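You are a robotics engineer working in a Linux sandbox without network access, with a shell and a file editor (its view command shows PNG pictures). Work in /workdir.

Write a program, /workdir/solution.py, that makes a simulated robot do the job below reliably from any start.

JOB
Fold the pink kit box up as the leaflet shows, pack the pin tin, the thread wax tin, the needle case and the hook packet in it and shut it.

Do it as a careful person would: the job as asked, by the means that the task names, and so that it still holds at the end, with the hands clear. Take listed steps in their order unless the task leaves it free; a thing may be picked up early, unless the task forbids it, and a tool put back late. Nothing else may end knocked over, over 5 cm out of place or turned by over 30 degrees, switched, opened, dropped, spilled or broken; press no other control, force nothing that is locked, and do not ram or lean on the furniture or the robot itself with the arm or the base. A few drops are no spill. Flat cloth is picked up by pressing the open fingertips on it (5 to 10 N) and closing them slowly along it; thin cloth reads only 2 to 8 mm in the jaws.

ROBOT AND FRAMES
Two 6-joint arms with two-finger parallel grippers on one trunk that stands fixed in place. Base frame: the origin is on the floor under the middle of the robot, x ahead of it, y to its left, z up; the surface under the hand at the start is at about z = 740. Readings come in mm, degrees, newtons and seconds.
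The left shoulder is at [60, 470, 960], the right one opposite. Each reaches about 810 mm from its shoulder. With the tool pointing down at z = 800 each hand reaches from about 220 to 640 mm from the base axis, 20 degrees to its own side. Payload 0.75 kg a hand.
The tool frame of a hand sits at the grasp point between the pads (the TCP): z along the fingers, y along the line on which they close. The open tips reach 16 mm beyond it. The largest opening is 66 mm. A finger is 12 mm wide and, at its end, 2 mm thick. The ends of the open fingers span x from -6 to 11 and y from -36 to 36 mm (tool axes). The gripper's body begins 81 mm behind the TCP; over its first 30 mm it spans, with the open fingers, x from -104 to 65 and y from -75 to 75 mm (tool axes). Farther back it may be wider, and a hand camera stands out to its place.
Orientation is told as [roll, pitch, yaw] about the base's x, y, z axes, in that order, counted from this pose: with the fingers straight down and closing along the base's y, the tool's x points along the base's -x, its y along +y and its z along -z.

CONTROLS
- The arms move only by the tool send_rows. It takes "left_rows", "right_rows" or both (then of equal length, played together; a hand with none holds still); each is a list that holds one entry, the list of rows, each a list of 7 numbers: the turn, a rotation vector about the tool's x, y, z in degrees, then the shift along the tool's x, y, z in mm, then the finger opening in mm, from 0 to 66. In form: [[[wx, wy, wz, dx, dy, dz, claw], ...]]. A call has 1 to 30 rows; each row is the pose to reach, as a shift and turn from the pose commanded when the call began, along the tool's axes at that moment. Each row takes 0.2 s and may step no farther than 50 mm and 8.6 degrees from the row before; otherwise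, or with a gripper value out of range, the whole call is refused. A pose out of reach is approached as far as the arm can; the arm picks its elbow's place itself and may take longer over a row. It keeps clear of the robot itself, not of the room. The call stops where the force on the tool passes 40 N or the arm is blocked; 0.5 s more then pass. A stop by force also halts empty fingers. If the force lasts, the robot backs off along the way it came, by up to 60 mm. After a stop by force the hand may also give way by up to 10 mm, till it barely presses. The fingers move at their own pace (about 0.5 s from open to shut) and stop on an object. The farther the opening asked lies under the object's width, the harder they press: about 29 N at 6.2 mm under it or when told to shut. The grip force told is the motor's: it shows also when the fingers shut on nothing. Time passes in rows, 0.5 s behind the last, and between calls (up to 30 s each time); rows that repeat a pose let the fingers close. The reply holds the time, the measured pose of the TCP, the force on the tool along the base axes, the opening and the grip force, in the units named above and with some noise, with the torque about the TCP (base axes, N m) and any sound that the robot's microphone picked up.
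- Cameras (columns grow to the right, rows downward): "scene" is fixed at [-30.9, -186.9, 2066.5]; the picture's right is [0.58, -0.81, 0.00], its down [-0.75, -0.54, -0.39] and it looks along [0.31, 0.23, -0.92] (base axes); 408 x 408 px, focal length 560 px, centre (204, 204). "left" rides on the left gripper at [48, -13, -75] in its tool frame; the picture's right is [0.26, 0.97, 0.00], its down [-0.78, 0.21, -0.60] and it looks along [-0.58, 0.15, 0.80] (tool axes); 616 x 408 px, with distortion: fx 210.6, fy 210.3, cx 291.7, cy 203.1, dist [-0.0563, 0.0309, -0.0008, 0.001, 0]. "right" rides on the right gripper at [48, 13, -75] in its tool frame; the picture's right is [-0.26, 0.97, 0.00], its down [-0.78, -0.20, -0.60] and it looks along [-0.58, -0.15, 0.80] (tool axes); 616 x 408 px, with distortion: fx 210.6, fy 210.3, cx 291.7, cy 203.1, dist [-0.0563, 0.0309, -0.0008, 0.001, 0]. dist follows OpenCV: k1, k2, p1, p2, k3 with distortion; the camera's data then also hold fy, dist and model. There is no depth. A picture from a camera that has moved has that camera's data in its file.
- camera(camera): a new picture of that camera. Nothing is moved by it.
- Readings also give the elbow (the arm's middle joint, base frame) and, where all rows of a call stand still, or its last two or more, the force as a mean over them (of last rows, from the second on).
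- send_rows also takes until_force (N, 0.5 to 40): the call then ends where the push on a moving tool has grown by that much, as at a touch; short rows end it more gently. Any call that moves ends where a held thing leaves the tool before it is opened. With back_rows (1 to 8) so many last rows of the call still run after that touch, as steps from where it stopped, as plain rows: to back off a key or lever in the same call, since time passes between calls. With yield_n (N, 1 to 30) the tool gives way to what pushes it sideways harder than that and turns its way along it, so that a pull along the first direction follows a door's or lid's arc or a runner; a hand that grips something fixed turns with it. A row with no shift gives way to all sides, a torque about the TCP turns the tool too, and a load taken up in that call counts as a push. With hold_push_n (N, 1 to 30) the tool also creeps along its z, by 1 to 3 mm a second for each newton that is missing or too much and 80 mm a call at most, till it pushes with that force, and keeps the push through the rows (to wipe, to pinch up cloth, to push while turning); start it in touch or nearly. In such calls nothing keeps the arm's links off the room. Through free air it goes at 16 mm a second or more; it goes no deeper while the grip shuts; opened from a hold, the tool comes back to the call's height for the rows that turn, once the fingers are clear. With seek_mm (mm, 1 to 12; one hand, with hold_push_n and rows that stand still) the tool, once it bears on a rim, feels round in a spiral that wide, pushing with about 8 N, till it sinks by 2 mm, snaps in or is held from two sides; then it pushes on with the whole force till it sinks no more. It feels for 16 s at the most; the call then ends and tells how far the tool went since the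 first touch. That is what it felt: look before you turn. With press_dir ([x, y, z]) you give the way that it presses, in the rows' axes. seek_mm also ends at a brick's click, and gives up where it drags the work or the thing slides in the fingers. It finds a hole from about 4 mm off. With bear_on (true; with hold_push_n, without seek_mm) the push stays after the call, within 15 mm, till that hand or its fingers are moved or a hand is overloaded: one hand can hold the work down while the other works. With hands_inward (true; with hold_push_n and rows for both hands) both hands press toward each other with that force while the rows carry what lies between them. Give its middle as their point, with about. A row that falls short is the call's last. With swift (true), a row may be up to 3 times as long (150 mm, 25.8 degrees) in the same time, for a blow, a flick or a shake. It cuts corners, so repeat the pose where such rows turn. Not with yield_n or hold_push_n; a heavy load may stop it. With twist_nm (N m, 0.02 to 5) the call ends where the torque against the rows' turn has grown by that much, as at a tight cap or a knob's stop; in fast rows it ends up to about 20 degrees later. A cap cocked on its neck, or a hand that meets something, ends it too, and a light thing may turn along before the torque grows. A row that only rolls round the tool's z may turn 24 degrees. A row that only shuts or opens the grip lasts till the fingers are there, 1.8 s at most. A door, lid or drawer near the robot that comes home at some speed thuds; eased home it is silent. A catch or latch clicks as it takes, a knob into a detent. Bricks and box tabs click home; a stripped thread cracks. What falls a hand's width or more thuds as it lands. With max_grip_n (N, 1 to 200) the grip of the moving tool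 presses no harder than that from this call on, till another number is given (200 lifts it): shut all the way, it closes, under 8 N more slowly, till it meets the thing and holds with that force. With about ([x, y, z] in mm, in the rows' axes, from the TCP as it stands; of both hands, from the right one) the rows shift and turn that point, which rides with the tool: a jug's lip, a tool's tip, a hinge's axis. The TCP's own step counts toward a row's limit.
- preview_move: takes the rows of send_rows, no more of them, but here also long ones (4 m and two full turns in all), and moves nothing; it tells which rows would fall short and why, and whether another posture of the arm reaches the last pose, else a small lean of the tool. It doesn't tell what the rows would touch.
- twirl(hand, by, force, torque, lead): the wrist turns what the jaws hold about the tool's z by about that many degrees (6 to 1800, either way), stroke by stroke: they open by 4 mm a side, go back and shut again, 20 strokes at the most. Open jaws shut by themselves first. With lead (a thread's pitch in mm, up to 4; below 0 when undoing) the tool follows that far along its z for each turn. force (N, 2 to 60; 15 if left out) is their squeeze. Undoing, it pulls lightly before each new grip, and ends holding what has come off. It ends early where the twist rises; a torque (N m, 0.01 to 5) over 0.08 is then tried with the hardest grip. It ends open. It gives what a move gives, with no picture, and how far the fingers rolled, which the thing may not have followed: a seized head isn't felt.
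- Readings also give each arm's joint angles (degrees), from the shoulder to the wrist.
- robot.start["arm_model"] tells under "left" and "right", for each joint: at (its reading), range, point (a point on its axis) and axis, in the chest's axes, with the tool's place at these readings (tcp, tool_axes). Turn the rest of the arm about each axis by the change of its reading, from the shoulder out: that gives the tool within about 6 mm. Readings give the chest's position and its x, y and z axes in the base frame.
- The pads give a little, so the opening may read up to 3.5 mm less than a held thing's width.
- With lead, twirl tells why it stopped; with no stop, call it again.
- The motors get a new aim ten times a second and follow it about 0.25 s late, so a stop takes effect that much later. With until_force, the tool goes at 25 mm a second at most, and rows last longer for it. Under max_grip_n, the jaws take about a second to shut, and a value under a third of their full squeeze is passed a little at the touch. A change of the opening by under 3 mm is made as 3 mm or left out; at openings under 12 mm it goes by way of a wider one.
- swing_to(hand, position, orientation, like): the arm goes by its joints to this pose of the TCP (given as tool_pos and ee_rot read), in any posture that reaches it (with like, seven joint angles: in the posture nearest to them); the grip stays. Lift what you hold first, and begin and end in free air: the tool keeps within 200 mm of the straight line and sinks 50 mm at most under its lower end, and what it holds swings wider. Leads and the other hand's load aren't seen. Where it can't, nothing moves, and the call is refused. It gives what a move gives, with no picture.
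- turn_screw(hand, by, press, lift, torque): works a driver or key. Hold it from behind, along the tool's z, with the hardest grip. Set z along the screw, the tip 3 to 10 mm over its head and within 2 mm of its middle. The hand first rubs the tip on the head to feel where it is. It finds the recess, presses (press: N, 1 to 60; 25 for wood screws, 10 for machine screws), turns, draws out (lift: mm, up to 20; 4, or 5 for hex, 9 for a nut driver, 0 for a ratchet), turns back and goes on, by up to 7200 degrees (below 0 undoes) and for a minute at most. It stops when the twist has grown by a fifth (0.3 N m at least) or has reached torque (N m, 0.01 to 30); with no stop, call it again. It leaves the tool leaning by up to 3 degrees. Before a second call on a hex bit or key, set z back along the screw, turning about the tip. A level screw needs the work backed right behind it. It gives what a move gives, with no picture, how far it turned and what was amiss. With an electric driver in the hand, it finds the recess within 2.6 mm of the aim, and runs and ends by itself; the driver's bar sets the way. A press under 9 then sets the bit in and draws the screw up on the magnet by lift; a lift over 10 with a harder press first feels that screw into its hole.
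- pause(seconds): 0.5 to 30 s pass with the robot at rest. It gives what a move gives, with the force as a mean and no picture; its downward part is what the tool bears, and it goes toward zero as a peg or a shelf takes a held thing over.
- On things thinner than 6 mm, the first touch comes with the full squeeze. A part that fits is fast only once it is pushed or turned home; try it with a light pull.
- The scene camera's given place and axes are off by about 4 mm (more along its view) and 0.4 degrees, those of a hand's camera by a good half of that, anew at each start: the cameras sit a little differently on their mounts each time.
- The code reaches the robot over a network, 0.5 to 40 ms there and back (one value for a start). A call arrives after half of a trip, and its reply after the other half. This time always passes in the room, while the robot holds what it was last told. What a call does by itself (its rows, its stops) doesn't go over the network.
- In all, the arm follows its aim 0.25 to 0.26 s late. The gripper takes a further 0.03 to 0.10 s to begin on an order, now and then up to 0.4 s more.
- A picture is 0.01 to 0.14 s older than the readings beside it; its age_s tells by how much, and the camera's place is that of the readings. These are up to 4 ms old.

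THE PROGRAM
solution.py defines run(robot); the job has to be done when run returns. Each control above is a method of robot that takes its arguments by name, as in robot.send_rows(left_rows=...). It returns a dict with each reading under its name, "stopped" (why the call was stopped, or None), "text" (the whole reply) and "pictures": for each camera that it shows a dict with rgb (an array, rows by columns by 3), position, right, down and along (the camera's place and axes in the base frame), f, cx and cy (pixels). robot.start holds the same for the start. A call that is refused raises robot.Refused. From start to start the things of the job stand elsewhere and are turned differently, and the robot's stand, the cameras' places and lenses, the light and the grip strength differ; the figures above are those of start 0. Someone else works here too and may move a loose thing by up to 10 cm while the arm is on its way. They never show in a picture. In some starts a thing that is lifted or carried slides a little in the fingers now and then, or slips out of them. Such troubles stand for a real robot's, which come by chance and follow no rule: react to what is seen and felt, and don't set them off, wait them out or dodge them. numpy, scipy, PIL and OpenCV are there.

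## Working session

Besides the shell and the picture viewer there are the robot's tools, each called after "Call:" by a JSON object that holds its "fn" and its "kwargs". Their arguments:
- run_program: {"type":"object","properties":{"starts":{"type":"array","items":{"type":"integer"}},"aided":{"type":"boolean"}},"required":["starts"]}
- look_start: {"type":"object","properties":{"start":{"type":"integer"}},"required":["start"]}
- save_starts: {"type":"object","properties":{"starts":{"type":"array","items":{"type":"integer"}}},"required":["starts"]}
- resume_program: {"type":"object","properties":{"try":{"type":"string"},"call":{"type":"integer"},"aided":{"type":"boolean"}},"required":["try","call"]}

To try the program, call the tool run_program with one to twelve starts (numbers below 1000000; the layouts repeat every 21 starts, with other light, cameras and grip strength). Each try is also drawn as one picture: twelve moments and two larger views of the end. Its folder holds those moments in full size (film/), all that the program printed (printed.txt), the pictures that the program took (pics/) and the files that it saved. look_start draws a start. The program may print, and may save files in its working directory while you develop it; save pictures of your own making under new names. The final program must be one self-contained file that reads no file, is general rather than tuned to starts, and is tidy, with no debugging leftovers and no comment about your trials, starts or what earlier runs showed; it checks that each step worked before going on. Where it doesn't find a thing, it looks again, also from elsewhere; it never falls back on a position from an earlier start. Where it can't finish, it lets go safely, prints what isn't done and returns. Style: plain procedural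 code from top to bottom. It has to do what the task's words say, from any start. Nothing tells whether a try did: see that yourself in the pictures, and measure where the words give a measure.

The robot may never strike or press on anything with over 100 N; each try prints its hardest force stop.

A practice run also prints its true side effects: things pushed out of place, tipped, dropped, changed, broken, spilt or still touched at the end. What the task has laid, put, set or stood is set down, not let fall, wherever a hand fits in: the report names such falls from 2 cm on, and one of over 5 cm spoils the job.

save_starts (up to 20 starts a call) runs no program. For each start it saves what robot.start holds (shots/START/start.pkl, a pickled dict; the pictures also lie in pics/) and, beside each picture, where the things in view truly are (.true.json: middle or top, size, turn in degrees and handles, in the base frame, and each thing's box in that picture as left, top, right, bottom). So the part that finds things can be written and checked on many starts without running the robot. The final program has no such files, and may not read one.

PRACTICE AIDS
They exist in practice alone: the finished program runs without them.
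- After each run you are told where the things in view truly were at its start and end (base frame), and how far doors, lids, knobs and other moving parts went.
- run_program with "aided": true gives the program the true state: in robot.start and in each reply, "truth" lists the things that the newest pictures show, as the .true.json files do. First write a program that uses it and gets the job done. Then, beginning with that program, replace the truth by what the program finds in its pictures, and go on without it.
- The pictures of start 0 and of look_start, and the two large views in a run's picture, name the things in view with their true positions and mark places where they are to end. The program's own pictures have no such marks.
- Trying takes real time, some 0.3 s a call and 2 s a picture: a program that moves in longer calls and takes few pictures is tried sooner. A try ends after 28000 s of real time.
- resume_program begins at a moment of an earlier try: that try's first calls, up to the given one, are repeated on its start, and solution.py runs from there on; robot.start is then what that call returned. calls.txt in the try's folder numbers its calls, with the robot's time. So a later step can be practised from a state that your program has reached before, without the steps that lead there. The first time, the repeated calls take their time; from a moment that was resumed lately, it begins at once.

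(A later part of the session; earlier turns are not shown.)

```bash
cd /workdir; cat src/b_vision.py
```

```text
# ---------------------------------------------------------------- pictures

def camera_given(picture):
    axes = np.stack([picture["right"], picture["down"], picture["along"]], 1)
    return np.array(picture["position"], float), Rotation.from_matrix(axes).as_matrix()


def lens(picture):
    K = np.array([[picture["f"], 0, picture["cx"] - 0.5], [0, picture.get("fy", picture["f"]), picture["cy"] - 0.5],
                  [0, 0, 1]])
    return K, np.array(picture.get("dist", np.zeros(5)), float)


def undistort(picture, pixels):
    """Pixels as points of the ideal image plane, one unit before the camera."""
    if len(pixels) == 0:
        return np.zeros((0, 2))
    pixels = np.array(pixels, float).reshape(-1, 1, 2)
    return cv2.undistortPointsIter(pixels, *lens(picture), None, None, (3, 15, 1e-4)).reshape(-1, 2)


def colours(picture):
    """The smoothed picture and its log ratios red/green and blue/green, balanced on the cutting mat."""
    image = cv2.GaussianBlur(picture["rgb"].astype(np.float32), (0, 0), 0.9) + 2
    red, blue = np.log(image[..., 0] / image[..., 1]), np.log(image[..., 2] / image[..., 1])
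    mat = (red < -0.25) & (red > -0.65) & (blue < -0.1) & (blue > -0.45) & (image[..., 1] > 50)
    if mat.sum() > 1500:
        red, blue = red - np.median(red[mat]) - 0.44, blue - np.median(blue[mat]) - 0.23
    return image, red, blue


def card_and_mat(image, red, blue):
    card = (red > 0.14) & (red < 0.6) & (blue > -0.12) & (blue < 0.13) & (image[..., 0] > 70)
    return card, (red < -0.17) & (blue < -0.08) & (image[..., 1] > 35)


def find_edges(picture, layer, least, bright, dark):
    """Edges of a layer between two masks, on the ideal image plane, with normals toward the dark side."""
    gx, gy = (cv2.Sobel(layer, cv2.CV_32F, *d) / 8 for d in ((1, 0), (0, 1)))
    strength = np.hypot(gx, gy)
    rows, cols = (i + 4 for i in np.nonzero(strength[4:-4, 4:-4] > least))
    pixels, peak = np.stack([cols, rows], 1).astype(float), strength[rows, cols]
    normals = -np.stack([gx[rows, cols], gy[rows, cols]], 1) / peak[:, None]

    def beside(values, step, order=0):
        return map_coordinates(values, (pixels + step * normals).T[::-1], order=order, mode="nearest")

    before, after = beside(strength, -1, 1), beside(strength, 1, 1)
    keep = (peak > before) & (peak >= after) & beside(bright, -2.5) & beside(dark, 2.5)
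    shift = 0.5 * (before - after) / np.minimum(before - 2 * peak + after, -1e-6)
    pixels, normals = (pixels + shift[:, None] * normals)[keep], normals[keep]
    points = undistort(picture, pixels)
    along = undistort(picture, pixels + normals[:, ::-1] * [-1, 1]) - points
    return points, along[:, ::-1] * [1, -1] / np.linalg.norm(along, axis=1, keepdims=True)


def robot_parts(image):
    return (image.max(2) < 110) & (np.ptp(image, axis=2) < 22)


# ---------------------------------------------------------------- the estimate
# One Gaussian estimate holds the box's pose, its crease angles, and the errors of the arms and cameras.

def state_slots():
    sizes = {"box": 6, "creases": len(NAMES), "scene": 6}
    for hand in HANDS:
        sizes.update({(hand, "offset"): 6, (hand, "play"): 6, (hand, "mount"): 6, (hand, "sag"): 2})
    ends = np.cumsum(list(sizes.values()))
    return {name: np.arange(end - n, end) for (name, n), end in zip(sizes.items(), ends)}, ends[-1]


SLOT, STATE_SIZE = state_slots()
PLAY = vec(0.3, 0.15, 0.2, 0.3, 0.3, 0.35)


def begin_estimate(start):
    spread = np.zeros(STATE_SIZE)
    spread[SLOT["box"]] = [30, 30, 0.1, 0.03, 0.03, 8]
    spread[SLOT["creases"]] = 0.1
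    spread[SLOT["scene"]] = [4, 4, 7, 0.4, 0.4, 0.4]
    for hand in HANDS:
        spread[SLOT[hand, "offset"]] = [1.5, 1.5, 1.5, 3, 3, 3]
        spread[SLOT[hand, "play"]] = PLAY
        spread[SLOT[hand, "mount"]] = [2, 2, 3.5, 0.3, 0.3, 0.3]
        spread[SLOT[hand, "sag"]] = 0.7
        p, R = read_pose(start, hand)
        o, C = camera_given(start["pictures"][hand])
        state["mount", hand] = (o - p) @ R, R.T @ C
    state["mean"], state["cov"], state["base"] = np.zeros(STATE_SIZE), np.diag(spread ** 2), "floor"
    state["things"] = {}


def read_pose(reply, hand):
    R = Rotation.from_euler("xyz", reply[hand + "_ee_rot"], degrees=True).as_matrix()
    return np.array(reply[hand + "_tool_pos"], float), R @ np.diag([-1.0, 1.0, -1.0])


def reset(slots, mean, spread):
    """Forget what is known of some entries of the estimate."""
    state["cov"][slots, :] = state["cov"][:, slots] = 0
    state["mean"][slots], state["cov"][slots, slots] = mean, np.square(spread)


def loosen(slots, spread):
    state["cov"][slots, slots] += np.square(spread)


def joint_error(hand, q, x):
    """True minus read joint angles."""
    error = x[SLOT[hand, "offset"]] + x[SLOT[hand, "play"]]
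    error[1:3] += x[SLOT[hand, "sag"]] * (np.sin(np.radians([q[1] + 11, q[1] + q[2]])) - 0.8)
    return error


def true_from_read(hand, p, R, x=None):
    q = inverse(hand, p, R)
    return forward(hand, q + joint_error(hand, q, state["mean"] if x is None else x))


def box_pose(x=None):
    box = (state["mean"] if x is None else x)[SLOT["box"]]
    return box[:3] + UP * TABLE, turn([box[3], box[4], 0]) @ rot_z(box[5])


def angle(name):
    return state["mean"][SLOT["creases"][INDEX[name]]]


def creases(changed=()):
    """All crease angles, some of them changed."""
    angles = state["mean"][SLOT["creases"]].copy()
    for name, value in dict(changed).items():
        angles[INDEX[name]] = value
    return angles


def camera_pose(view, x=None):
    """Where the camera of a view truly was."""
    x = state["mean"] if x is None else x
    if view["camera"] == "scene":
        (o, C), error = camera_given(view["picture"]), x[SLOT["scene"]]
        return o + error[:3], turn(error[3:]) @ C
    hand = view["camera"]
    (p, R), (o, C), error = true_from_read(hand, *view["read"], x), state["mount", hand], x[SLOT[hand, "mount"]]
    return p + R @ (o + error[:3]), R @ turn(error[3:]) @ C


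def camera_in_box(view, x):
    (o, C), (b, B) = camera_pose(view, x), box_pose(x)
    return (o - b) @ B, B.T @ C


def camera_jacobian(view, x):
    """How the camera's place and axes in the box frame change with the estimate."""
    camera = view["camera"]
    own = [SLOT["scene"]] if camera == "scene" else [SLOT[camera, part] for part in ("offset", "mount", "sag")]
    o, C = camera_in_box(view, x)
    J = np.zeros((6, STATE_SIZE))
    for i in np.concatenate([SLOT["box"], *own]):
        o1, C1 = camera_in_box(view, x + 0.01 * (np.arange(STATE_SIZE) == i))
        W = C1 @ C.T
        J[:, i] = np.r_[o1 - o, W[2, 1], W[0, 2], W[1, 0]] / 0.01
    if camera != "scene":
        J[:, SLOT[camera, "play"]] = J[:, SLOT[camera, "offset"]]
    return J


def model_outline(frames, o, C, f):
    """The box's outline as a camera sees it: panels, points in the box frame, image points and outward normals."""
    R, t = frames[0][EDGE_PANEL], frames[1][EDGE_PANEL]
    eye = np.einsum("nij,ni->nj", R, o - t) - EDGE_POINT
    rim_seen = eye[:, 0] * EDGE_TANGENT[:, 1] - eye[:, 1] * EDGE_TANGENT[:, 0] > 0
    flat = EDGE_POINT + np.outer(np.sign(eye[:, 2]) * np.where(rim_seen, -1, 1), UP * CARD / 2)
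    points = np.einsum("nij,nj->ni", R, flat) + t
    seen, tangent = (points - o) @ C, np.einsum("nij,nj->ni", R, EDGE_TANGENT) @ C
    image = seen[:, :2] / np.maximum(seen[:, 2:], 1)
    along = tangent[:, :2] - image * tangent[:, 2:]
    normals = along[:, ::-1] * [-1, 1] * np.sign(eye[:, 2:]) / (np.linalg.norm(along, axis=1, keepdims=True) + 1e-9)
    k = np.nonzero((seen[:, 2] > 20) & (abs(image) < 2.2).all(1))[0]
    k = k[np.isinf(cast(frames, o, np.c_[image[k] + normals[k] * 1.5 / f, np.ones(len(k))] @ C.T))]
    return EDGE_PANEL[k], points[k], image[k], normals[k]


def edge_residuals(view, x, reach):
    """Match the view's edges to the model: residuals (pixels), their Jacobian, and which of them matched."""
    (edge, edge_normal), f = view["edges"], view["picture"]["f"]
    frames = panel_frames(x[SLOT["creases"]])
    o, C = camera_in_box(view, x)
    panel, points, image, normals = model_outline(frames, o, C, f)
    if len(panel) == 0 or len(edge) == 0:
        return np.zeros(0), np.zeros((0, STATE_SIZE)), np.zeros(0, bool)
    gap, j = cKDTree(np.c_[image * f, normals * reach]).query(np.c_[edge * f, edge_normal * reach])
    panel, points, image, normals = panel[j], points[j], image[j], normals[j]
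    gradient = np.c_[normals, -(normals * image).sum(1)] @ C.T * f / ((points - o) @ C[:, 2:])
    J = np.c_[-gradient, np.cross(gradient, points - o)] @ camera_jacobian(view, x)
    for i in range(1, len(NAMES)):
        _, crease, way, _ = PANELS[NAMES[i]]
        axis, pivot = frames[0][i] @ vec(way[1], -way[0], 0), frames[0][i] @ vec(*crease, 0) + frames[1][i]
        moved = MOVED_BY[panel, i] - MOVED_BY[INDEX[state["base"]], i]
        J[:, SLOT["creases"][i]] = np.radians(np.cross(points - pivot, gradient) @ axis) * moved
    return ((image - edge) * normals).sum(1) * f, J, gap < reach


def fit_view(view, prior=None):
    """The estimate as one view would change it: mean, covariance, and the number of edge points explained."""
    prior, information = state["mean"] if prior is None else prior, np.linalg.inv(state["cov"])
    x = prior.copy()
    for scale in (16, 10, 6, 4, 2.5, 1.5, 1, 1):
        residual, J, matched = edge_residuals(view, x, 3 * scale + 6)
        weight = matched / (1 + (residual / scale) ** 2) ** 2 / (10 * scale ** 2)
        H = information + J.T @ (J * weight[:, None])
        x -= np.linalg.solve(H, J.T @ (weight * residual) + information @ (x - prior))
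    return x, np.linalg.inv(H), int((matched & (abs(residual) < 1.5)).sum())


def fit_fingers(hand, picture, claw):
    """Learn where a hand's camera sits from the outline of the fingertips; tells whether they were made out."""
    image = colours(picture)[0]
    dark = robot_parts(image)
    edge, edge_normal = find_edges(picture, image.mean(2), 5, ~dark, dark)
    corners = np.array([(-9.7, 2.2, -6), (-2, 0, 16), (7.5, 0, 16), (7.5, 3.2, 16), (12.1, 12.2, -6)]) + [0, claw / 2, 0]
    lines = [(s, corners[i] * [1, s, 1], corners[i + 1] * [1, s, 1]) for s in (-1, 1) for i in (0, 1, 3)]
    points = np.vstack([np.linspace(a, b, 24)[2:-2] for _, a, b in lines])
    tangents = np.repeat([s * (b - a) for s, a, b in lines], 20, 0)
    (o, C), slots, f = state["mount", hand], SLOT[hand, "mount"], picture["f"]
    prior, information, x = state["mean"], np.linalg.inv(state["cov"]), state["mean"].copy()
    for scale in (8, 5, 3, 2, 1, 1):
        eye, axes = o + x[slots[:3]], turn(x[slots[3:]]) @ C
        seen, tangent = (points - eye) @ axes, tangents @ axes
        image = seen[:, :2] / seen[:, 2:]
        normals = (tangent[:, :2] - image * tangent[:, 2:])[:, ::-1] * [-1, 1]
        normals /= np.linalg.norm(normals, axis=1, keepdims=True)
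        gap, j = cKDTree(np.c_[edge * f, edge_normal * 25]).query(np.c_[image * f, normals * 25])
        residual = ((image - edge[j]) * normals).sum(1) * f
        gradient = np.c_[normals, -(normals * image).sum(1)] @ axes.T * f / seen[:, 2:]
        J = np.zeros((len(points), STATE_SIZE))
        J[:, slots] = np.c_[-gradient, np.radians(np.cross(gradient, points - eye))]
        weight = (gap < 3 * scale + 3) / (1 + (residual / scale) ** 2) ** 2 / (3 * scale ** 2)
        H = information + J.T @ (J * weight[:, None])
        x -= np.linalg.solve(H, J.T @ (weight * residual) + information @ (x - prior))
    found = ((gap < 5) & (abs(residual) < 1)).reshape(6, -1).mean(1).min() > 0.4
    if found:
        state["mean"], state["cov"] = x, np.linalg.inv(H)
    return found


def make_view(camera, picture, reply):
    layers = colours(picture)
    return {"camera": camera, "picture": picture, "colours": layers,
            "edges": find_edges(picture, layers[0][..., 0], 5, *card_and_mat(*layers)),
            "read": None if camera == "scene" else read_pose(reply, camera)}


def pixels_of(view, points):
    """Where points of the base frame lie in a view's picture; those behind the camera or far aside, outside it."""
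    o, C = camera_pose(view)
    seen = (np.reshape(points, (-1, 3)) - o) @ C
    pixels = cv2.projectPoints(seen, np.zeros(3), np.zeros(3), *lens(view["picture"]))[0].reshape(-1, 2)
    pixels[(seen[:, 2] < 5) | (abs(seen[:, :2]).max(1) > 2.2 * seen[:, 2])] = -99
    return pixels


def on_plane(view, layer, xs, ys, z):
    """A layer of a picture as it lies on a level plane; rows go along x and columns along y."""
    grid = np.stack(np.meshgrid(xs, ys, [z], indexing="ij"), -1)
    return cv2.remap(layer.astype(np.float32), pixels_of(view, grid).astype(np.float32).reshape(len(xs), -1, 2), None,
                     cv2.INTER_LINEAR)


def box_candidates(view, yaws, cell=6):
    """Places (x, y, yaw) at which the card, folded as it is, covers most of the pink in a view; the best first."""
    card, hidden = card_and_mat(*view["colours"])[0], robot_parts(view["colours"][0])
    xs, ys = np.arange(-120, 960, cell), np.arange(-840, 780, cell)
    pink = on_plane(view, np.where(card, 1, np.where(hidden, 0, -1)), xs, ys, TABLE)
    eye, cloud, found = camera_pose(view)[0] - box_pose()[0], card_cloud(creases()), []
    for yaw in yaws:
        points = cloud @ rot_z(yaw).T
        cells = np.round((points[:, :2] - np.outer(points[:, 2] / eye[2], eye[:2])) / cell).astype(int)
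        shadow = np.zeros(np.ptp(cells, axis=0) + 1, np.float32)
        shadow[tuple((cells - cells.min(0)).T)] = 1
        cover = cv2.matchTemplate(pink, cv2.morphologyEx(shadow, cv2.MORPH_CLOSE, np.ones((3, 3))), cv2.TM_CCORR)
        corner = np.unravel_index(cover.argmax(), cover.shape) - cells.min(0)
        found.append((cover.max(), vec(xs[0] + corner[0] * cell, ys[0] + corner[1] * cell, yaw)))
    return [place for _, place in sorted(found, key=lambda entry: -entry[0])]


def box_is_near(place, spread):
    reset(SLOT["box"][[0, 1, 5]], place, [spread, spread, spread / 2])


def find_box(view, yaws):
    """Search a whole view for the box; tells the share of the card's edges that the place found explains."""
    fits = []
    for place in box_candidates(view, yaws)[:5]:
        box_is_near(place, 12)
        fits.append(fit_view(view))
    state["mean"], state["cov"], explained = max(fits, key=lambda fit: fit[2])
    return explained / max(len(view["edges"][0]), 100)


# ---------------------------------------------------------------- the notions
# Each is known by its colour and outline; its place is the middle of its foot and its turn.

Thing = namedtuple("Thing", "length width height red blue brightness")
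BOARD = "notions board"
THINGS = {
    BOARD: Thing(240, 160, 8, (-0.06, 0.16), (-0.42, -0.19), 70),
    "pin tin": Thing(50, 50, 18, (-2, -0.36), (-0.12, 0.2), 50),
    "thread wax tin": Thing(44, 44, 18, (-0.08, 0.26), (-2, -0.56), 60),
    "needle case": Thing(85, 28, 18, (0.02, 0.7), (0.2, 2), 25),
    "hook packet": Thing(65, 40, 18, (-0.1, 0.17), (-0.19, 0.1), 125)}
NOTIONS = list(THINGS)[1:]


def footprint(name, yaw):
    length, width = THINGS[name][:2]
    if length == width:
        return np.array([(rot_z(deg) @ vec(length / 2, 0, 0))[:2] for deg in range(0, 360, 10)])
    return np.array([(1, 1), (-1, 1), (-1, -1), (1, -1)]) * [length / 2, width / 2] @ rot_z(yaw)[:2, :2].T


def lies_within(point, centre, yaw, length, width):
    return (abs((point - centre) @ rot_z(yaw))[:2] < [length / 2, width / 2]).all()


def support_at(point):
    """The height of what a thing stands on."""
    if lies_within(point, box_pose()[0], state["mean"][SLOT["box"][5]], 193, 143):
        return TABLE + CARD
    on_board = BOARD in state["things"] and lies_within(point, *state["things"][BOARD], *THINGS[BOARD][:2])
    return TABLE + THINGS[BOARD].height * on_board


def match_thing(view, name, near, reach, yaws, cell):
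    """How well (up to 2) a thing's top stands out at its best place within reach of a point, and that place."""
    thing, (image, red, blue) = THINGS[name], view["colours"]
    own = ((thing.red[0] < red) & (red < thing.red[1]) & (thing.blue[0] < blue) & (blue < thing.blue[1])
           & (image[..., 1] > thing.brightness))
    half = int((np.hypot(thing.length, thing.width) / 2 + 26) / cell)
    xs, ys = (near[i] + cell * np.arange(-(reach[i] // cell) - half, reach[i] // cell + half + 1) for i in (0, 1))
    layer = on_plane(view, np.where(own, 1, np.where(robot_parts(image), 0, -1)), xs, ys, near[2] + thing.height)
    layer = cv2.morphologyEx(layer, cv2.MORPH_CLOSE, np.ones((9 // cell,) * 2))
    eye, found = camera_pose(view)[0] - near, []

    def filled(points):
        hull = cv2.convexHull(np.round((points[:, ::-1] / cell + half) * 16).astype(np.int32))
        return cv2.fillConvexPoly(np.zeros((2 * half + 1,) * 2, np.float32), hull, 1, shift=4)

    for yaw in yaws if thing.length > thing.width else [0]:
        outline = footprint(name, yaw)
        top, whole = filled(outline), filled(np.vstack([outline, outline + eye[:2] * thing.height / eye[2]]))
        ring = cv2.dilate(whole, np.ones((1 + 2 * (7 // cell),) * 2)) - whole
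        score = cv2.matchTemplate(layer, top / top.sum() - ring / ring.sum(), cv2.TM_CCORR)
        i, j = np.unravel_index(score.argmax(), score.shape)
        found.append((score[i, j], vec(xs[i + half], ys[j + half], near[2]), yaw))
    return max(found, key=lambda entry: entry[0])


def find_thing(view, name):
    """Search the table in a view for a thing, and note its place; tells whether it was seen."""
    _, point, yaw = match_thing(view, name, vec(410, 0, TABLE + 4), (225, 450), range(0, 180, 6), 3)
    point[2] = TABLE if name == BOARD else support_at(point)
    score, point, yaw = match_thing(view, name, point, (14, 14), yaw + np.arange(-7.5, 8, 1.5), 1)
    view["score", name] = score
    if score > 1.15:
        state["things"][name] = point, yaw
    return score > 1.15


def thing_cloud(name):
    """Points that cover a thing's top."""
    point, yaw = state["things"][name]
    outline = footprint(name, yaw)
    rim = np.vstack([np.linspace(a, b, 2 + int(np.linalg.norm(b - a) / 6)) for a, b in zip(outline, np.roll(outline, 1, 0))])
    points = np.vstack([rim * share for share in np.linspace(1, 0.2, 5)])
    return np.c_[points, np.full(len(points), THINGS[name].height)] + point
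```

```bash
cd /workdir; cat src/c_motion.py
```

```text
# ---------------------------------------------------------------- moving
# The joints are springs with friction: each is led by its friction's width in the way it is going,
# and aimed beyond its place by as much as makes the fingertips push with the force that is wanted.

FRICTION = vec(0.12, 0.88, 0.38, 0.2, 0.27, 0.2)
STIFFNESS = vec(145, 210, 320, 35, 80, 8)
Pose = namedtuple("Pose", "p R claw force", defaults=(np.zeros(3),))


def begin(robot):
    state.clear()
    state["robot"], state["reply"] = robot, robot.start
    for hand in HANDS:
        restart_command(hand)
        state["claw", hand] = float(np.clip(robot.start[hand + "_gripper_width"], 0, 66))
    begin_estimate(robot.start)


def read_joints(hand):
    return inverse(hand, *read_pose(state["reply"], hand))


def restart_command(hand):
    state["command", hand] = read_pose(state["reply"], hand)
    state["aim", hand], state["force", hand] = read_joints(hand), np.zeros(3)
    state["lead", hand], state["bias", hand], state["hold", hand] = np.zeros(6), np.zeros(6), None


def hand_pose(hand):
    """Where the hand truly is."""
    return Pose(*true_from_read(hand, *read_pose(state["reply"], hand)), state["reply"][hand + "_gripper_width"])


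def aimed_pose(hand):
    """Where the hand was last sent."""
    return Pose(*true_from_read(hand, *forward(hand, state["aim", hand])), state["claw", hand], state["force", hand])


def joints_for(hand, pose):
    """The joint readings at which the hand truly has this pose."""
    q = inverse(hand, pose.p, pose.R)
    return q - joint_error(hand, q - joint_error(hand, q, state["mean"]), state["mean"])


def give(hand, q, force):
    """By how many degrees each joint gives while the fingertips push with this force."""
    if not force.any():
        return np.zeros(6)
    tips = [p + R @ TIP for p, R in (forward(hand, q + step) for step in np.vstack([np.zeros(6), np.eye(6) / 100]))]
    return np.degrees(np.degrees((tips[1:] - tips[0]) @ force / 10) / STIFFNESS)


def between(a, b, step, degrees):
    """Evenly spaced poses from a (left out) to b."""
    swing = rotvec(a.R.T @ b.R)
    n = int(np.ceil(max(1e-6, np.linalg.norm(b.p - a.p) / step, np.linalg.norm(swing) / degrees,
                        np.linalg.norm(b.force - a.force) / 4)))
    return [Pose(a.p + (b.p - a.p) * k, a.R @ turn(swing * k), a.claw + (b.claw - a.claw) * k,
                 a.force + (b.force - a.force) * k) for k in np.arange(1, n + 1) / n]


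def send(tracks, **options):
    """Play tracks of (joint readings, opening, force) for one hand or both."""
    rows = {hand: [Pose(*state["command", hand], state["claw", hand])] for hand in tracks}
    last = {hand: state["aim", hand] + give(hand, state["aim", hand], state["force", hand]) for hand in tracks}
    for k in range(max(map(len, tracks.values()))):
        steps = {}
        for hand, track in tracks.items():
            q, claw, force = track[min(k, len(track) - 1)]
            state["aim", hand], state["claw", hand], state["force", hand] = q, float(np.clip(claw, 0, 66)), force
            q = q + give(hand, q, force)
            state["lead", hand], last[hand] = np.clip(state["lead", hand] + 12 * (q - last[hand]), -FRICTION, FRICTION), q
            target = Pose(*forward(hand, q + state["lead", hand] - state["bias", hand]), state["claw", hand])
            steps[hand] = between(rows[hand][-1], target, 48, 8.4)
        for hand, poses in steps.items():
            rows[hand] += poses + poses[-1:] * (max(map(len, steps.values())) - len(poses))
    for hand in tracks:
        reset(SLOT[hand, "play"], 0, PLAY)
    play({hand: rows[hand][1:] for hand in tracks}, options)


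def play(rows, options):
    """Send rows of read poses; card that merely slides out from between open fingers does not end the move."""
    while any(rows.values()):
        arguments, done = {}, 30
        for hand in rows:
            (p, R), part = state["command", hand], rows[hand][:done]
            arguments[hand + "_rows"] = [[np.r_[rotvec(R.T @ row.R), (row.p - p) @ R, np.clip(row.claw, 0, 66)].tolist()
                                          for row in part]]
            state["command", hand] = part[-1][:2]
        reply = state["reply"] = state["robot"].send_rows(**arguments, **options)
        slid = re.search(r"row (\d+).*left the tool", reply["stopped"] or "")
        if slid and len(rows) == 1 and part[int(slid[1]) - 1].claw > 3:
            done = int(slid[1])
            state["command", hand] = read_pose(reply, hand)
            rows[hand][done:done] = between(Pose(*state["command", hand], part[done - 1].claw), part[done - 1], 48, 8.4)
        elif reply["stopped"] or "commanded pose is now" in reply["text"]:
            for hand in rows:
                restart_command(hand)
            raise Mishap(reply["stopped"] or "the arm fell short")
        rows = {hand: rows[hand][done:] for hand in rows}


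def line_track(hand, poses, step, degrees=4):
    last, track = aimed_pose(hand), []
    for pose in poses:
        track += [(joints_for(hand, at), at.claw, at.force) for at in between(last, pose, step, degrees)]
        last = pose
    return track


def move(hand, *poses, step=10, degrees=4, **options):
    """Move along straight lines."""
    send({hand: line_track(hand, poses, step, degrees)}, **options)


def joint_path(hand, poses):
    """Poses along a way that is straight in the joints between the given ones."""
    path = []
    for a, b in zip(poses, poses[1:]):
        q0, q1 = inverse(hand, a.p, a.R), inverse(hand, b.p, b.R)
        rough = [forward(hand, q0 + (q1 - q0) * k / 6) for k in range(7)]
        n = 1 + int(sum(max(np.linalg.norm(v[0] - u[0]) / 30, np.linalg.norm(rotvec(u[1].T @ v[1])) / 7)
                        for u, v in zip(rough, rough[1:])))
        path += [Pose(*forward(hand, q0 + (q1 - q0) * k), a.claw + (b.claw - a.claw) * k) for k in np.arange(1, n + 1) / n]
    return path


def swing(hand, *poses):
    """Move through free air, ending gently."""
    path = joint_path(hand, [aimed_pose(hand), *poses])
    path[-1:] = between(([aimed_pose(hand)] + path)[-2], path[-1], 10, 3)
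    send({hand: [(joints_for(hand, pose), pose.claw, pose.force) for pose in path]})
    state["bias", hand] += 0.5 * (read_joints(hand) - state["aim", hand])


def set_claw(hand, claw, **options):
    send({hand: [(state["aim", hand], claw, state["force", hand])] * 2}, **options)


def take_view(camera):
    return make_view(camera, state["robot"].camera(camera=camera)["pictures"][camera], state["reply"])


def other_guesses():
    """The estimate with a crease that was just worked at other angles, or with the box shifted."""
    mean, spread = state["mean"], np.sqrt(np.diag(state["cov"]))
    for i in SLOT["creases"][spread[SLOT["creases"]] > 4]:
        yield from (np.where(np.arange(STATE_SIZE) == i, bend, mean) for bend in (2, 30, 60, 90) if abs(bend - mean[i]) > 12)
    for i in SLOT["box"][spread[SLOT["box"]] > 4]:
        yield from (mean + shift * state["cov"][i] / spread[i] for shift in (-2.5, 2.5))


def look(camera):
    """Take a picture and bring the estimate up to date with it."""
    view = take_view(camera)
    (mean, cov, view["explained"]), seen = fit_view(view), len(view["edges"][0])
    for guess in other_guesses():
        if view["explained"] < 0.88 * seen - 10:
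            fit = fit_view(view, guess)
            if fit[2] > 1.04 * view["explained"] + 12:
                mean, cov, view["explained"] = fit
    if view["explained"] < 0.5 * seen - 30:
        raise Mishap("the box is not where it was expected")
    state["mean"], state["cov"] = mean, cov
    return view


# ---------------------------------------------------------------- finding room

PLATFORM_EDGE, PLATFORM_TOP = 183.0, 835.0
LEAFLET_FOOT, LEAFLET_FACE, LEAFLET_HALF = vec(615, 0, TABLE), vec(-0.84, 0, 0.545), 240.0


def other(hand):
    return HANDS[hand == "left"]


def leaning(spin, lean, toward):
    """Tool axes: the fingers down, turned by spin, then tipped by lean so that they point toward a heading."""
    return turn(rot_z(toward) @ vec(0, -lean, 0)) @ rot_z(spin) @ np.diag([-1.0, 1.0, -1.0])


def parked(hand):
    return Pose(vec(270, 370 * SIDE[hand], 1010), leaning(0, 0, 0), 66)


def room_around(balls, press=0):
    """Clearance from the leaflet, of all but the fingers from the table, and of the hand as it is aimed for
    pressing down from the robot's platform."""
    c, r = balls
    platform = np.hypot(np.maximum(c[:, 0] - PLATFORM_EDGE, 0), np.maximum(c[:, 2] - 2.5 * press - PLATFORM_TOP, 0)) - r
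    leaflet = np.maximum((c - LEAFLET_FOOT) @ LEAFLET_FACE, abs(c[:, 1]) - LEAFLET_HALF) - r
    return min(platform.min(), leaflet.min(), (c[:, 2] - r)[FINGERS:].min() - TABLE)


def card_tree(shapes, without=()):
    """A search tree over the raised card at some sets of crease angles."""
    b, B = box_pose()
    cloud = np.vstack([card_cloud(angles, without) for angles in shapes])
    return cKDTree(np.vstack([cloud[cloud[:, 2] > 6], -100 * UP]) @ B.T + b)


def room_from_card(balls, tree, first=0):
    return (tree.query(balls[0][first:])[0] - balls[1][first:]).min()


def travel(hand, pose):
    """Bring a hand through free air to a pose, by the most direct way that has room."""
    start, tree = aimed_pose(hand)._replace(force=np.zeros(3)), card_tree([creases()])
    rest = hand_balls(other(hand), *hand_pose(other(hand))[:3])

    def room(at):
        balls = hand_balls(hand, *at[:3])
        low = (balls[0][:, 2] - balls[1]).min() - TABLE - 30 * (at.p[1] > 130)
        return min(room_around(balls), gap_between(balls, rest) - 8, room_from_card(balls, tree), low,
                   4 * joint_margin(hand, at.p, at.R) + 25)

    def via(at, rise, out):
        return at._replace(p=at.p + UP * rise + unit((shoulder(hand) - at.p) * [1, 1, 0]) * out)

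    ways = [[pose]] + [[via(start, *shift), via(pose, *shift), pose] for shift in (
        (40, 0), (80, 0), (50, 60), (120, 30), (110, 110), (200, 60))]
    ways += [[via(start, *shift), parked(hand), via(pose, *shift), pose] for shift in ((60, 20), (150, 40))]
    enough, widest = min(18, room(start) - 1, room(pose) - 1), (-np.inf, None)
    for way in ways:
        widest = max(widest, (min(map(room, joint_path(hand, [start, *way]))), way), key=lambda entry: entry[0])
        if widest[0] >= enough:
            break
    if widest[0] < min(enough, 0):
        raise Mishap(f"the {hand} hand finds no free way")
    swing(hand, *widest[1])


def park(*hands):
    for hand in hands or HANDS:
        if np.linalg.norm(aimed_pose(hand).p - parked(hand).p) > 15:
            travel(hand, parked(hand))
```

```bash
cd /workdir; cat src/d_strokes.py
```

```text
# ---------------------------------------------------------------- strokes
# A stroke's poses are made in the box frame, so that they follow each new look at the box.

ELASTIC_BEND = 16.0
FULL_BEND = 142.0
KEPT_SHARE = 0.58
CREASE_MOMENT = 1.2
DOUBLE_WALL = 6.7
FREE = cKDTree([-1000 * UP])
Plan = namedtuple("Plan", "worth room hand choice hold balls")


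def from_box(pose, place=None):
    b, B = place or box_pose()
    return Pose(b + B @ pose.p, B @ pose.R, pose.claw, B @ pose.force)


def stroke(hand, *poses, **options):
    move(hand, *map(from_box, poses), **options)


def raised(pose, rise):
    return pose._replace(p=pose.p + UP * rise, force=np.zeros(3))


def withdrawn(pose, way):
    return pose._replace(p=pose.p - pose.R[:, 2] * way, force=np.zeros(3))


def tip_at(point, R, finger, claw, force=np.zeros(3)):
    """The pose with a fingertip over a point and its lowest corner at that point's height."""
    p = point - R @ fingertip(finger, claw)
    p[2] = point[2] - (finger_edges(finger, claw) @ R[2]).min()
    return Pose(p, R, claw, force)


def pinching(angles, name, spot, way, flip, claw):
    """The pose with the fingers on both faces of a panel, pointing along a way of the blank, their tips at a spot."""
    point, F = panel_point(angles, name, spot)
    R = F @ tool_axes(vec(*way, 0), flip * UP)
    return Pose(point + F[:, 2] * DOUBLE_WALL / 2 * (name == "front") - R @ TIP, R, claw)


def rate(hand, options, obstacles, count):
    """The best of some options (cost, choice, poses) for one hand; each pose has its trees for body and fingers."""
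    plans = []
    for cost, choice, poses in options:
        poses = [from_box(pose) for pose in poses]
        room, filled = min(25, 2 * min(joint_margin(hand, pose.p, pose.R) for pose in poses) + 6), []
        if room > -10 and len(poses) > 1 and abs(np.diff([inverse(hand, pose.p, pose.R) for pose in poses], axis=0)).max() > 130:
            continue
        for pose, (body, fingers) in zip(poses, obstacles):
            if room > -10:
                filled.append(hand_balls(hand, *pose[:3]))
                room = min(room, room_around(filled[-1], -pose.force[2]) + 5, room_from_card(filled[-1], body, FINGERS) + 5,
                           2 * room_from_card(filled[-1], fingers) + 12)
        if room > -10:
            plans.append(Plan(room - cost, room, hand, choice, None, tuple(map(np.concatenate, zip(*filled)))))
    return sorted(plans, key=lambda plan: -plan.worth)[:count]


def presses(*spots):
    """Ways to press shut fingertips on spots of the flat card, the first spots and the upright ways first."""
    def options(hand):
        (b, B), held = box_pose(), state["hold", hand]
        heading = np.degrees(np.arctan2(*((b - shoulder(hand)) @ B)[1::-1]))
        if held is not None and cdist(spots, [(held.p + held.R @ TIP)[:2]]).min() < 1:
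            yield -8, held, [held]
        for k, spot in enumerate(spots):
            for lean, toward in [(0, 0)] + list(product((15, 25, 35, 45), (-60, -30, 0, 30, 60))):
                for spin in range(0, 360, 45):
                    pose = tip_at(vec(*spot, CARD), leaning(spin, lean, heading + toward), 0, 0)
                    yield k + lean / 15, pose, [pose._replace(force=-18 * UP)]

    return options


def plan_stroke(options, shapes, touched, holds=None, held=()):
    """Choose a hand and an option, and for the other hand one of its ways to hold the box."""
    obstacles = [(card_tree([shape]), card_tree([shape], touched)) for shape in shapes]
    swept, plans = [(card_tree([creases(), *shapes]), card_tree([creases(), *shapes], held))], []
    for hand in HANDS:
        works = rate(hand, options, obstacles, 16)
        if holds is None:
            plans += works
        elif works:
            for work, hold in product(works, rate(other(hand), holds(other(hand)), swept, 150)):
                room = min(work.room, hold.room, 0.7 * gap_between(work.balls, hold.balls))
                cost = work.room - work.worth + hold.room - hold.worth
                plans.append(work._replace(worth=room - cost, room=room, hold=hold.choice))
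    return best(plans)


def best(plans):
    return max(filter(None, plans), key=lambda plan: plan.worth, default=None)


def hold_down(hand, pose, force=-12 * UP):
    """Press shut fingertips on the flat card."""
    travel(hand, from_box(raised(pose, 60)))
    stroke(hand, raised(pose, 8), pose._replace(force=-5 * UP))
    move(hand, hand_pose(hand)._replace(claw=0, force=box_pose()[1] @ force))
    state["hold", hand] = pose


def let_up(*hands):
    for hand in hands or HANDS:
        if state["hold", hand] is not None:
            here, state["hold", hand] = hand_pose(hand)._replace(claw=0), None
            move(hand, here, raised(here, 60), step=15)


def get_ready(plan, force=-10 * UP):
    """Have the other hand hold the card down as a plan wants it, unless it does so already."""
    if state["hold", other(plan.hand)] is not plan.hold:
        let_up()
        park(plan.hand)
        hold_down(other(plan.hand), plan.hold, force)


def expect(name, value, spread):
    reset(SLOT["creases"][[INDEX[name]]], value, spread)


def box_was_touched():
    loosen(SLOT["box"], [5, 5, 0, 0, 0, 2.5])


def chosen(plan, what):
    if plan is None or plan.room < 0:
        raise Mishap(f"no room to {what}")
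    say(what, plan_line(plan))
    return plan


def dwell(seconds):
    """Keep a crease bent, so that it takes its set."""
    state["reply"] = state["robot"].pause(seconds=seconds)


def slack(pose):
    return pose._replace(force=np.zeros(3))


# ---------------------------------------------------------------- lifting a panel off the mat
# One leaning finger of the open hand takes the free edge up: first with its very tip, by friction,
# until the crease has a set, and then from beneath.

LIFT_CLAW, PRISE_LEAN = 56.0, 11.0
Edge = namedtuple("Edge", "crease panel spot width")


def lifted(edge, bend):
    """Crease angles while an edge is lifted: the creases between it and the one that folds give a little."""
    _, hinge, out, _ = PANELS[edge.crease]
    length = (vec(*edge.spot) - hinge) @ out
    changed = {name: angle(name) + ELASTIC_BEND * load(edge, bend) * (vec(*edge.spot) - PANELS[name][1]) @ out / length
               for name in carried_by(edge.panel)[:-len(carried_by(edge.crease))]}
    return creases({**changed, edge.crease: bend})


def load(edge, bend):
    """The share of its first stiffness with which a crease resists a bend."""
    return np.interp(bend - angle(edge.crease), [0, ELASTIC_BEND, 60], [0, 1, 0.7])


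def carrying(edge, bend, lean, finger, under, squeeze=0):
    """The pose in which a finger bears the edge, its tip so far under it and squeezing it toward the crease."""
    shape, out = lifted(edge, bend), vec(*PANELS[edge.crease][2], 0)
    point, F = panel_point(shape, edge.panel, edge.spot)
    R, claw = turn(np.cross(UP, out) * lean) @ tool_axes(-UP, finger * out), np.interp(bend, [100, 125], [LIFT_CLAW, 14])
    chord = (point - panel_point(shape, edge.crease, PANELS[edge.crease][1])[0]) @ np.stack([out, UP], 1)
    lift = load(edge, bend) * CREASE_MOMENT * edge.width / np.linalg.norm(chord)
    force = unit(chord) @ (lift * np.stack([UP, -out]) - squeeze * np.stack([out, UP]))
    corner = point - F[:, 2] * CARD / 2
    if under == 0:
        return tip_at(corner, R, finger, claw, force)
    tip = corner + under * (R[:, 2] if F[:, 2] @ R[:, 2] < 0 else -F @ out)
    return Pose(tip - R @ fingertip(finger, claw), R, claw, force)


def plan_lift(edge, top, holds):
    bends = (0, 50, 95, top)
    options = [(abs(lean - 25) / 4, (edge, lean, finger),
                [carrying(edge, bend, lean if bend else PRISE_LEAN, finger, 10 * (bend > 0)) for bend in bends])
               for lean in (15, 20, 25) for finger in (-1, 1)]
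    return plan_stroke(options, [lifted(edge, bend) for bend in bends],
                       [name for name in NAMES if edge.crease in carried_by(name)], holds)


def gap_under(edge):
    return panel_point(creases(), edge.panel, edge.spot)[0][2] - CARD / 2


def prise_up(hand, edge, finger, squeeze):
    """Slide a fingertip over the mat until the gripper's motor feels the edge, and take that up by friction."""
    out, at = vec(*PANELS[edge.crease][2], 0), carrying(edge, 0, PRISE_LEAN, finger, 0)
    outside = at._replace(p=at.p + 6 * out)
    stroke(hand, raised(outside, 5), outside._replace(force=-5 * UP), step=6)
    for push in squeeze + vec(2, 3.5, 5):
        stroke(hand, at._replace(p=at.p - 3 * out, force=-4 * UP - push * out), step=3)
        tell(hand, f"push {push}", finger)
        if state["reply"][hand + "_grip_force"] > squeeze:
            break
    arc = [carrying(edge, bend, PRISE_LEAN, finger, 0, push) for bend in np.linspace(0, 39, 14)]
    stroke(hand, *(pose._replace(p=pose.p - (3 + k / 4) * out) for k, pose in enumerate(arc)), step=5)
    tell(hand, "prised", finger)
    lag = from_box(arc[-2]).p[2] - hand_pose(hand).p[2]
    if lag > 2:
        move(hand, aimed_pose(hand)._replace(p=aimed_pose(hand).p + lag * UP - 2 * box_pose()[1] @ out), step=3)
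        tell(hand, "more", finger)
    stroke(hand, *(slack(pose._replace(p=pose.p + 4 * out)) for pose in arc[:5:-3]), raised(outside._replace(p=at.p + 12 * out), 18))


def lift_edge(plan, top, squeeze):
    """Take an edge off the mat and carry it up till its crease is bent to the top angle; the other hand holds."""
    hand, (edge, lean, finger), out = plan.hand, plan.choice, vec(*PANELS[plan.choice[0].crease][2], 0)

    def beside(lean, under):
        at = slack(carrying(edge, angle(edge.crease), lean, finger, under))
        return at._replace(p=at.p + 10 * out)

    travel(hand, from_box(raised(beside(PRISE_LEAN, 0), 25)))
    look(hand)
    for harder in (0, 1, 2):
        if gap_under(edge) < 5.5:
            prise_up(hand, edge, finger, squeeze + harder)
            box_was_touched()
            expect(edge.crease, 8, 8)
            look(hand)
    if gap_under(edge) < 4:
        raise Mishap("the edge slips off the finger")
    under = min(10, gap_under(edge) - 1)
    stroke(hand, beside(lean, under), *(
        carrying(edge, bend, lean, finger, np.interp(bend, [40, 60], [under, 11]), np.interp(bend, [30, 60], [4, 0]))
        for bend in np.linspace(angle(edge.crease), top, int(top / 7))))
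    box_was_touched()


def ease_off(plan, top):
    """Let a carried panel spring back, and draw the hand away."""
    edge, lean, finger = plan.choice
    way = [slack(carrying(edge, bend, lean, finger, 11)) for bend in np.linspace(top, KEPT_SHARE * top - 10, 7)]
    stroke(plan.hand, *way, withdrawn(way[-1], 50), step=20)
    expect(edge.crease, KEPT_SHARE * top, 8)


# ---------------------------------------------------------------- pinching

def plan_pinch(name, grips, shapes, holds=None):
    """Choose among grips (cost, spot, way) on a panel that is to take some shapes."""
    options = [(cost, (spot, way, flip), [pinching(shape, name, spot, way, flip, 20) for shape in shapes])
               for cost, spot, way in grips for flip in (-1, 1)]
    return plan_stroke(options, shapes, [name, PANELS[name][0]], holds)


def take_hold(hand, name, grip):
    travel(hand, from_box(withdrawn(pinching(creases(), name, *grip, 36), 55)))
    look(hand)
    around = pinching(creases(), name, *grip, 36)
    stroke(hand, withdrawn(around, 40), around)
    set_claw(hand, 0)
    if not 0.3 < state["reply"][hand + "_gripper_width"] < 14:
        raise Mishap("the fingers missed the card")


def let_go(hand):
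    set_claw(hand, 30)
    move(hand, withdrawn(aimed_pose(hand), 60), step=15)


def twist_in(name, grips, holds, others, top=FULL_BEND):
    """Pinch a raised panel and turn it about its crease to a top angle, from which it springs back part of the way."""
    def shapes(start, end, n):
        return [creases({**others, name: bend}) for bend in np.linspace(start, end, n)]

    plan = chosen(plan_pinch(name, grips, shapes(angle(name), top, 4), holds), "fold a flap")
    get_ready(plan)
    take_hold(plan.hand, name, plan.choice)
    there, back = shapes(angle(name), top, int(top / 7.4)), shapes(top, KEPT_SHARE * top, int(top / 15))
    stroke(plan.hand, *(pinching(shape, name, *plan.choice, 0) for shape in there), step=20, degrees=8.2)
    tell(plan.hand, "twisted")
    dwell(4); peek(plan.hand)
    expect(name, KEPT_SHARE * top, 8)
    stroke(plan.hand, *(pinching(shape, name, *plan.choice, 0) for shape in back + [creases()]), step=20, degrees=8.2)
    box_was_touched()
    let_go(plan.hand)
    look(plan.hand)


# ---------------------------------------------------------------- moving the box

def placed(x, y, yaw):
    return vec(x, y, TABLE), rot_z(yaw)


def way_to(goal):
    """Places of the box from where it is to a goal (x, y, yaw)."""
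    now = state["mean"][SLOT["box"][[0, 1, 5]]]
    shift = np.r_[goal[:2] - now[:2], wrap(goal[2] - now[2])]
    n = int(max(np.linalg.norm(shift[:2]) / 10, abs(shift[2]) / 2.5)) + 1
    return [now + shift * k / n for k in range(n + 1)]


def wall_tree(name):
    """A search tree over the raised card but for one wall."""
    return card_tree([creases()], ["front", "rim", "inner", ("front ear", -1), ("front ear", 1)] if name == "front" else [name])


def plan_slide(grips, goal):
    way, plans, (b, B) = way_to(goal), [], box_pose()
    trees = {name: wall_tree(name) for name in {grip[1] for grip in grips}}
    for hand, (cost, name, spot, direction), flip in product(HANDS, grips, (-1, 1)):
        pose = pinching(creases(), name, spot, direction, flip, 20)
        ends = [from_box(pose, placed(*place)) for place in (way[0], way[len(way) // 2], way[-1])]
        options = [(cost, (name, (spot, direction, flip)), [Pose((end.p - b) @ B, B.T @ end.R, 20) for end in ends])]
        plans += rate(hand, options, [(trees[name],) * 2] + [(FREE, FREE)] * 2, 1)
    return best(plans)


def slide_box(grips, goal):
    """Pinch a raised wall by one of some grips (cost, wall, spot, way) and slide the box to a goal."""
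    if len(way_to(goal)) <= 2:
        return
    plan = chosen(plan_slide(grips, goal), "take hold of the box")
    let_up()
    park(other(plan.hand))
    take_hold(plan.hand, *plan.choice)
    held = pinching(creases(), plan.choice[0], *plan.choice[1], 0)
    move(plan.hand, *(from_box(held, placed(*place)) for place in way_to(goal)[::2] + [goal]), step=25)
    box_is_near(goal, 6)
    let_go(plan.hand)
    look(plan.hand)
```

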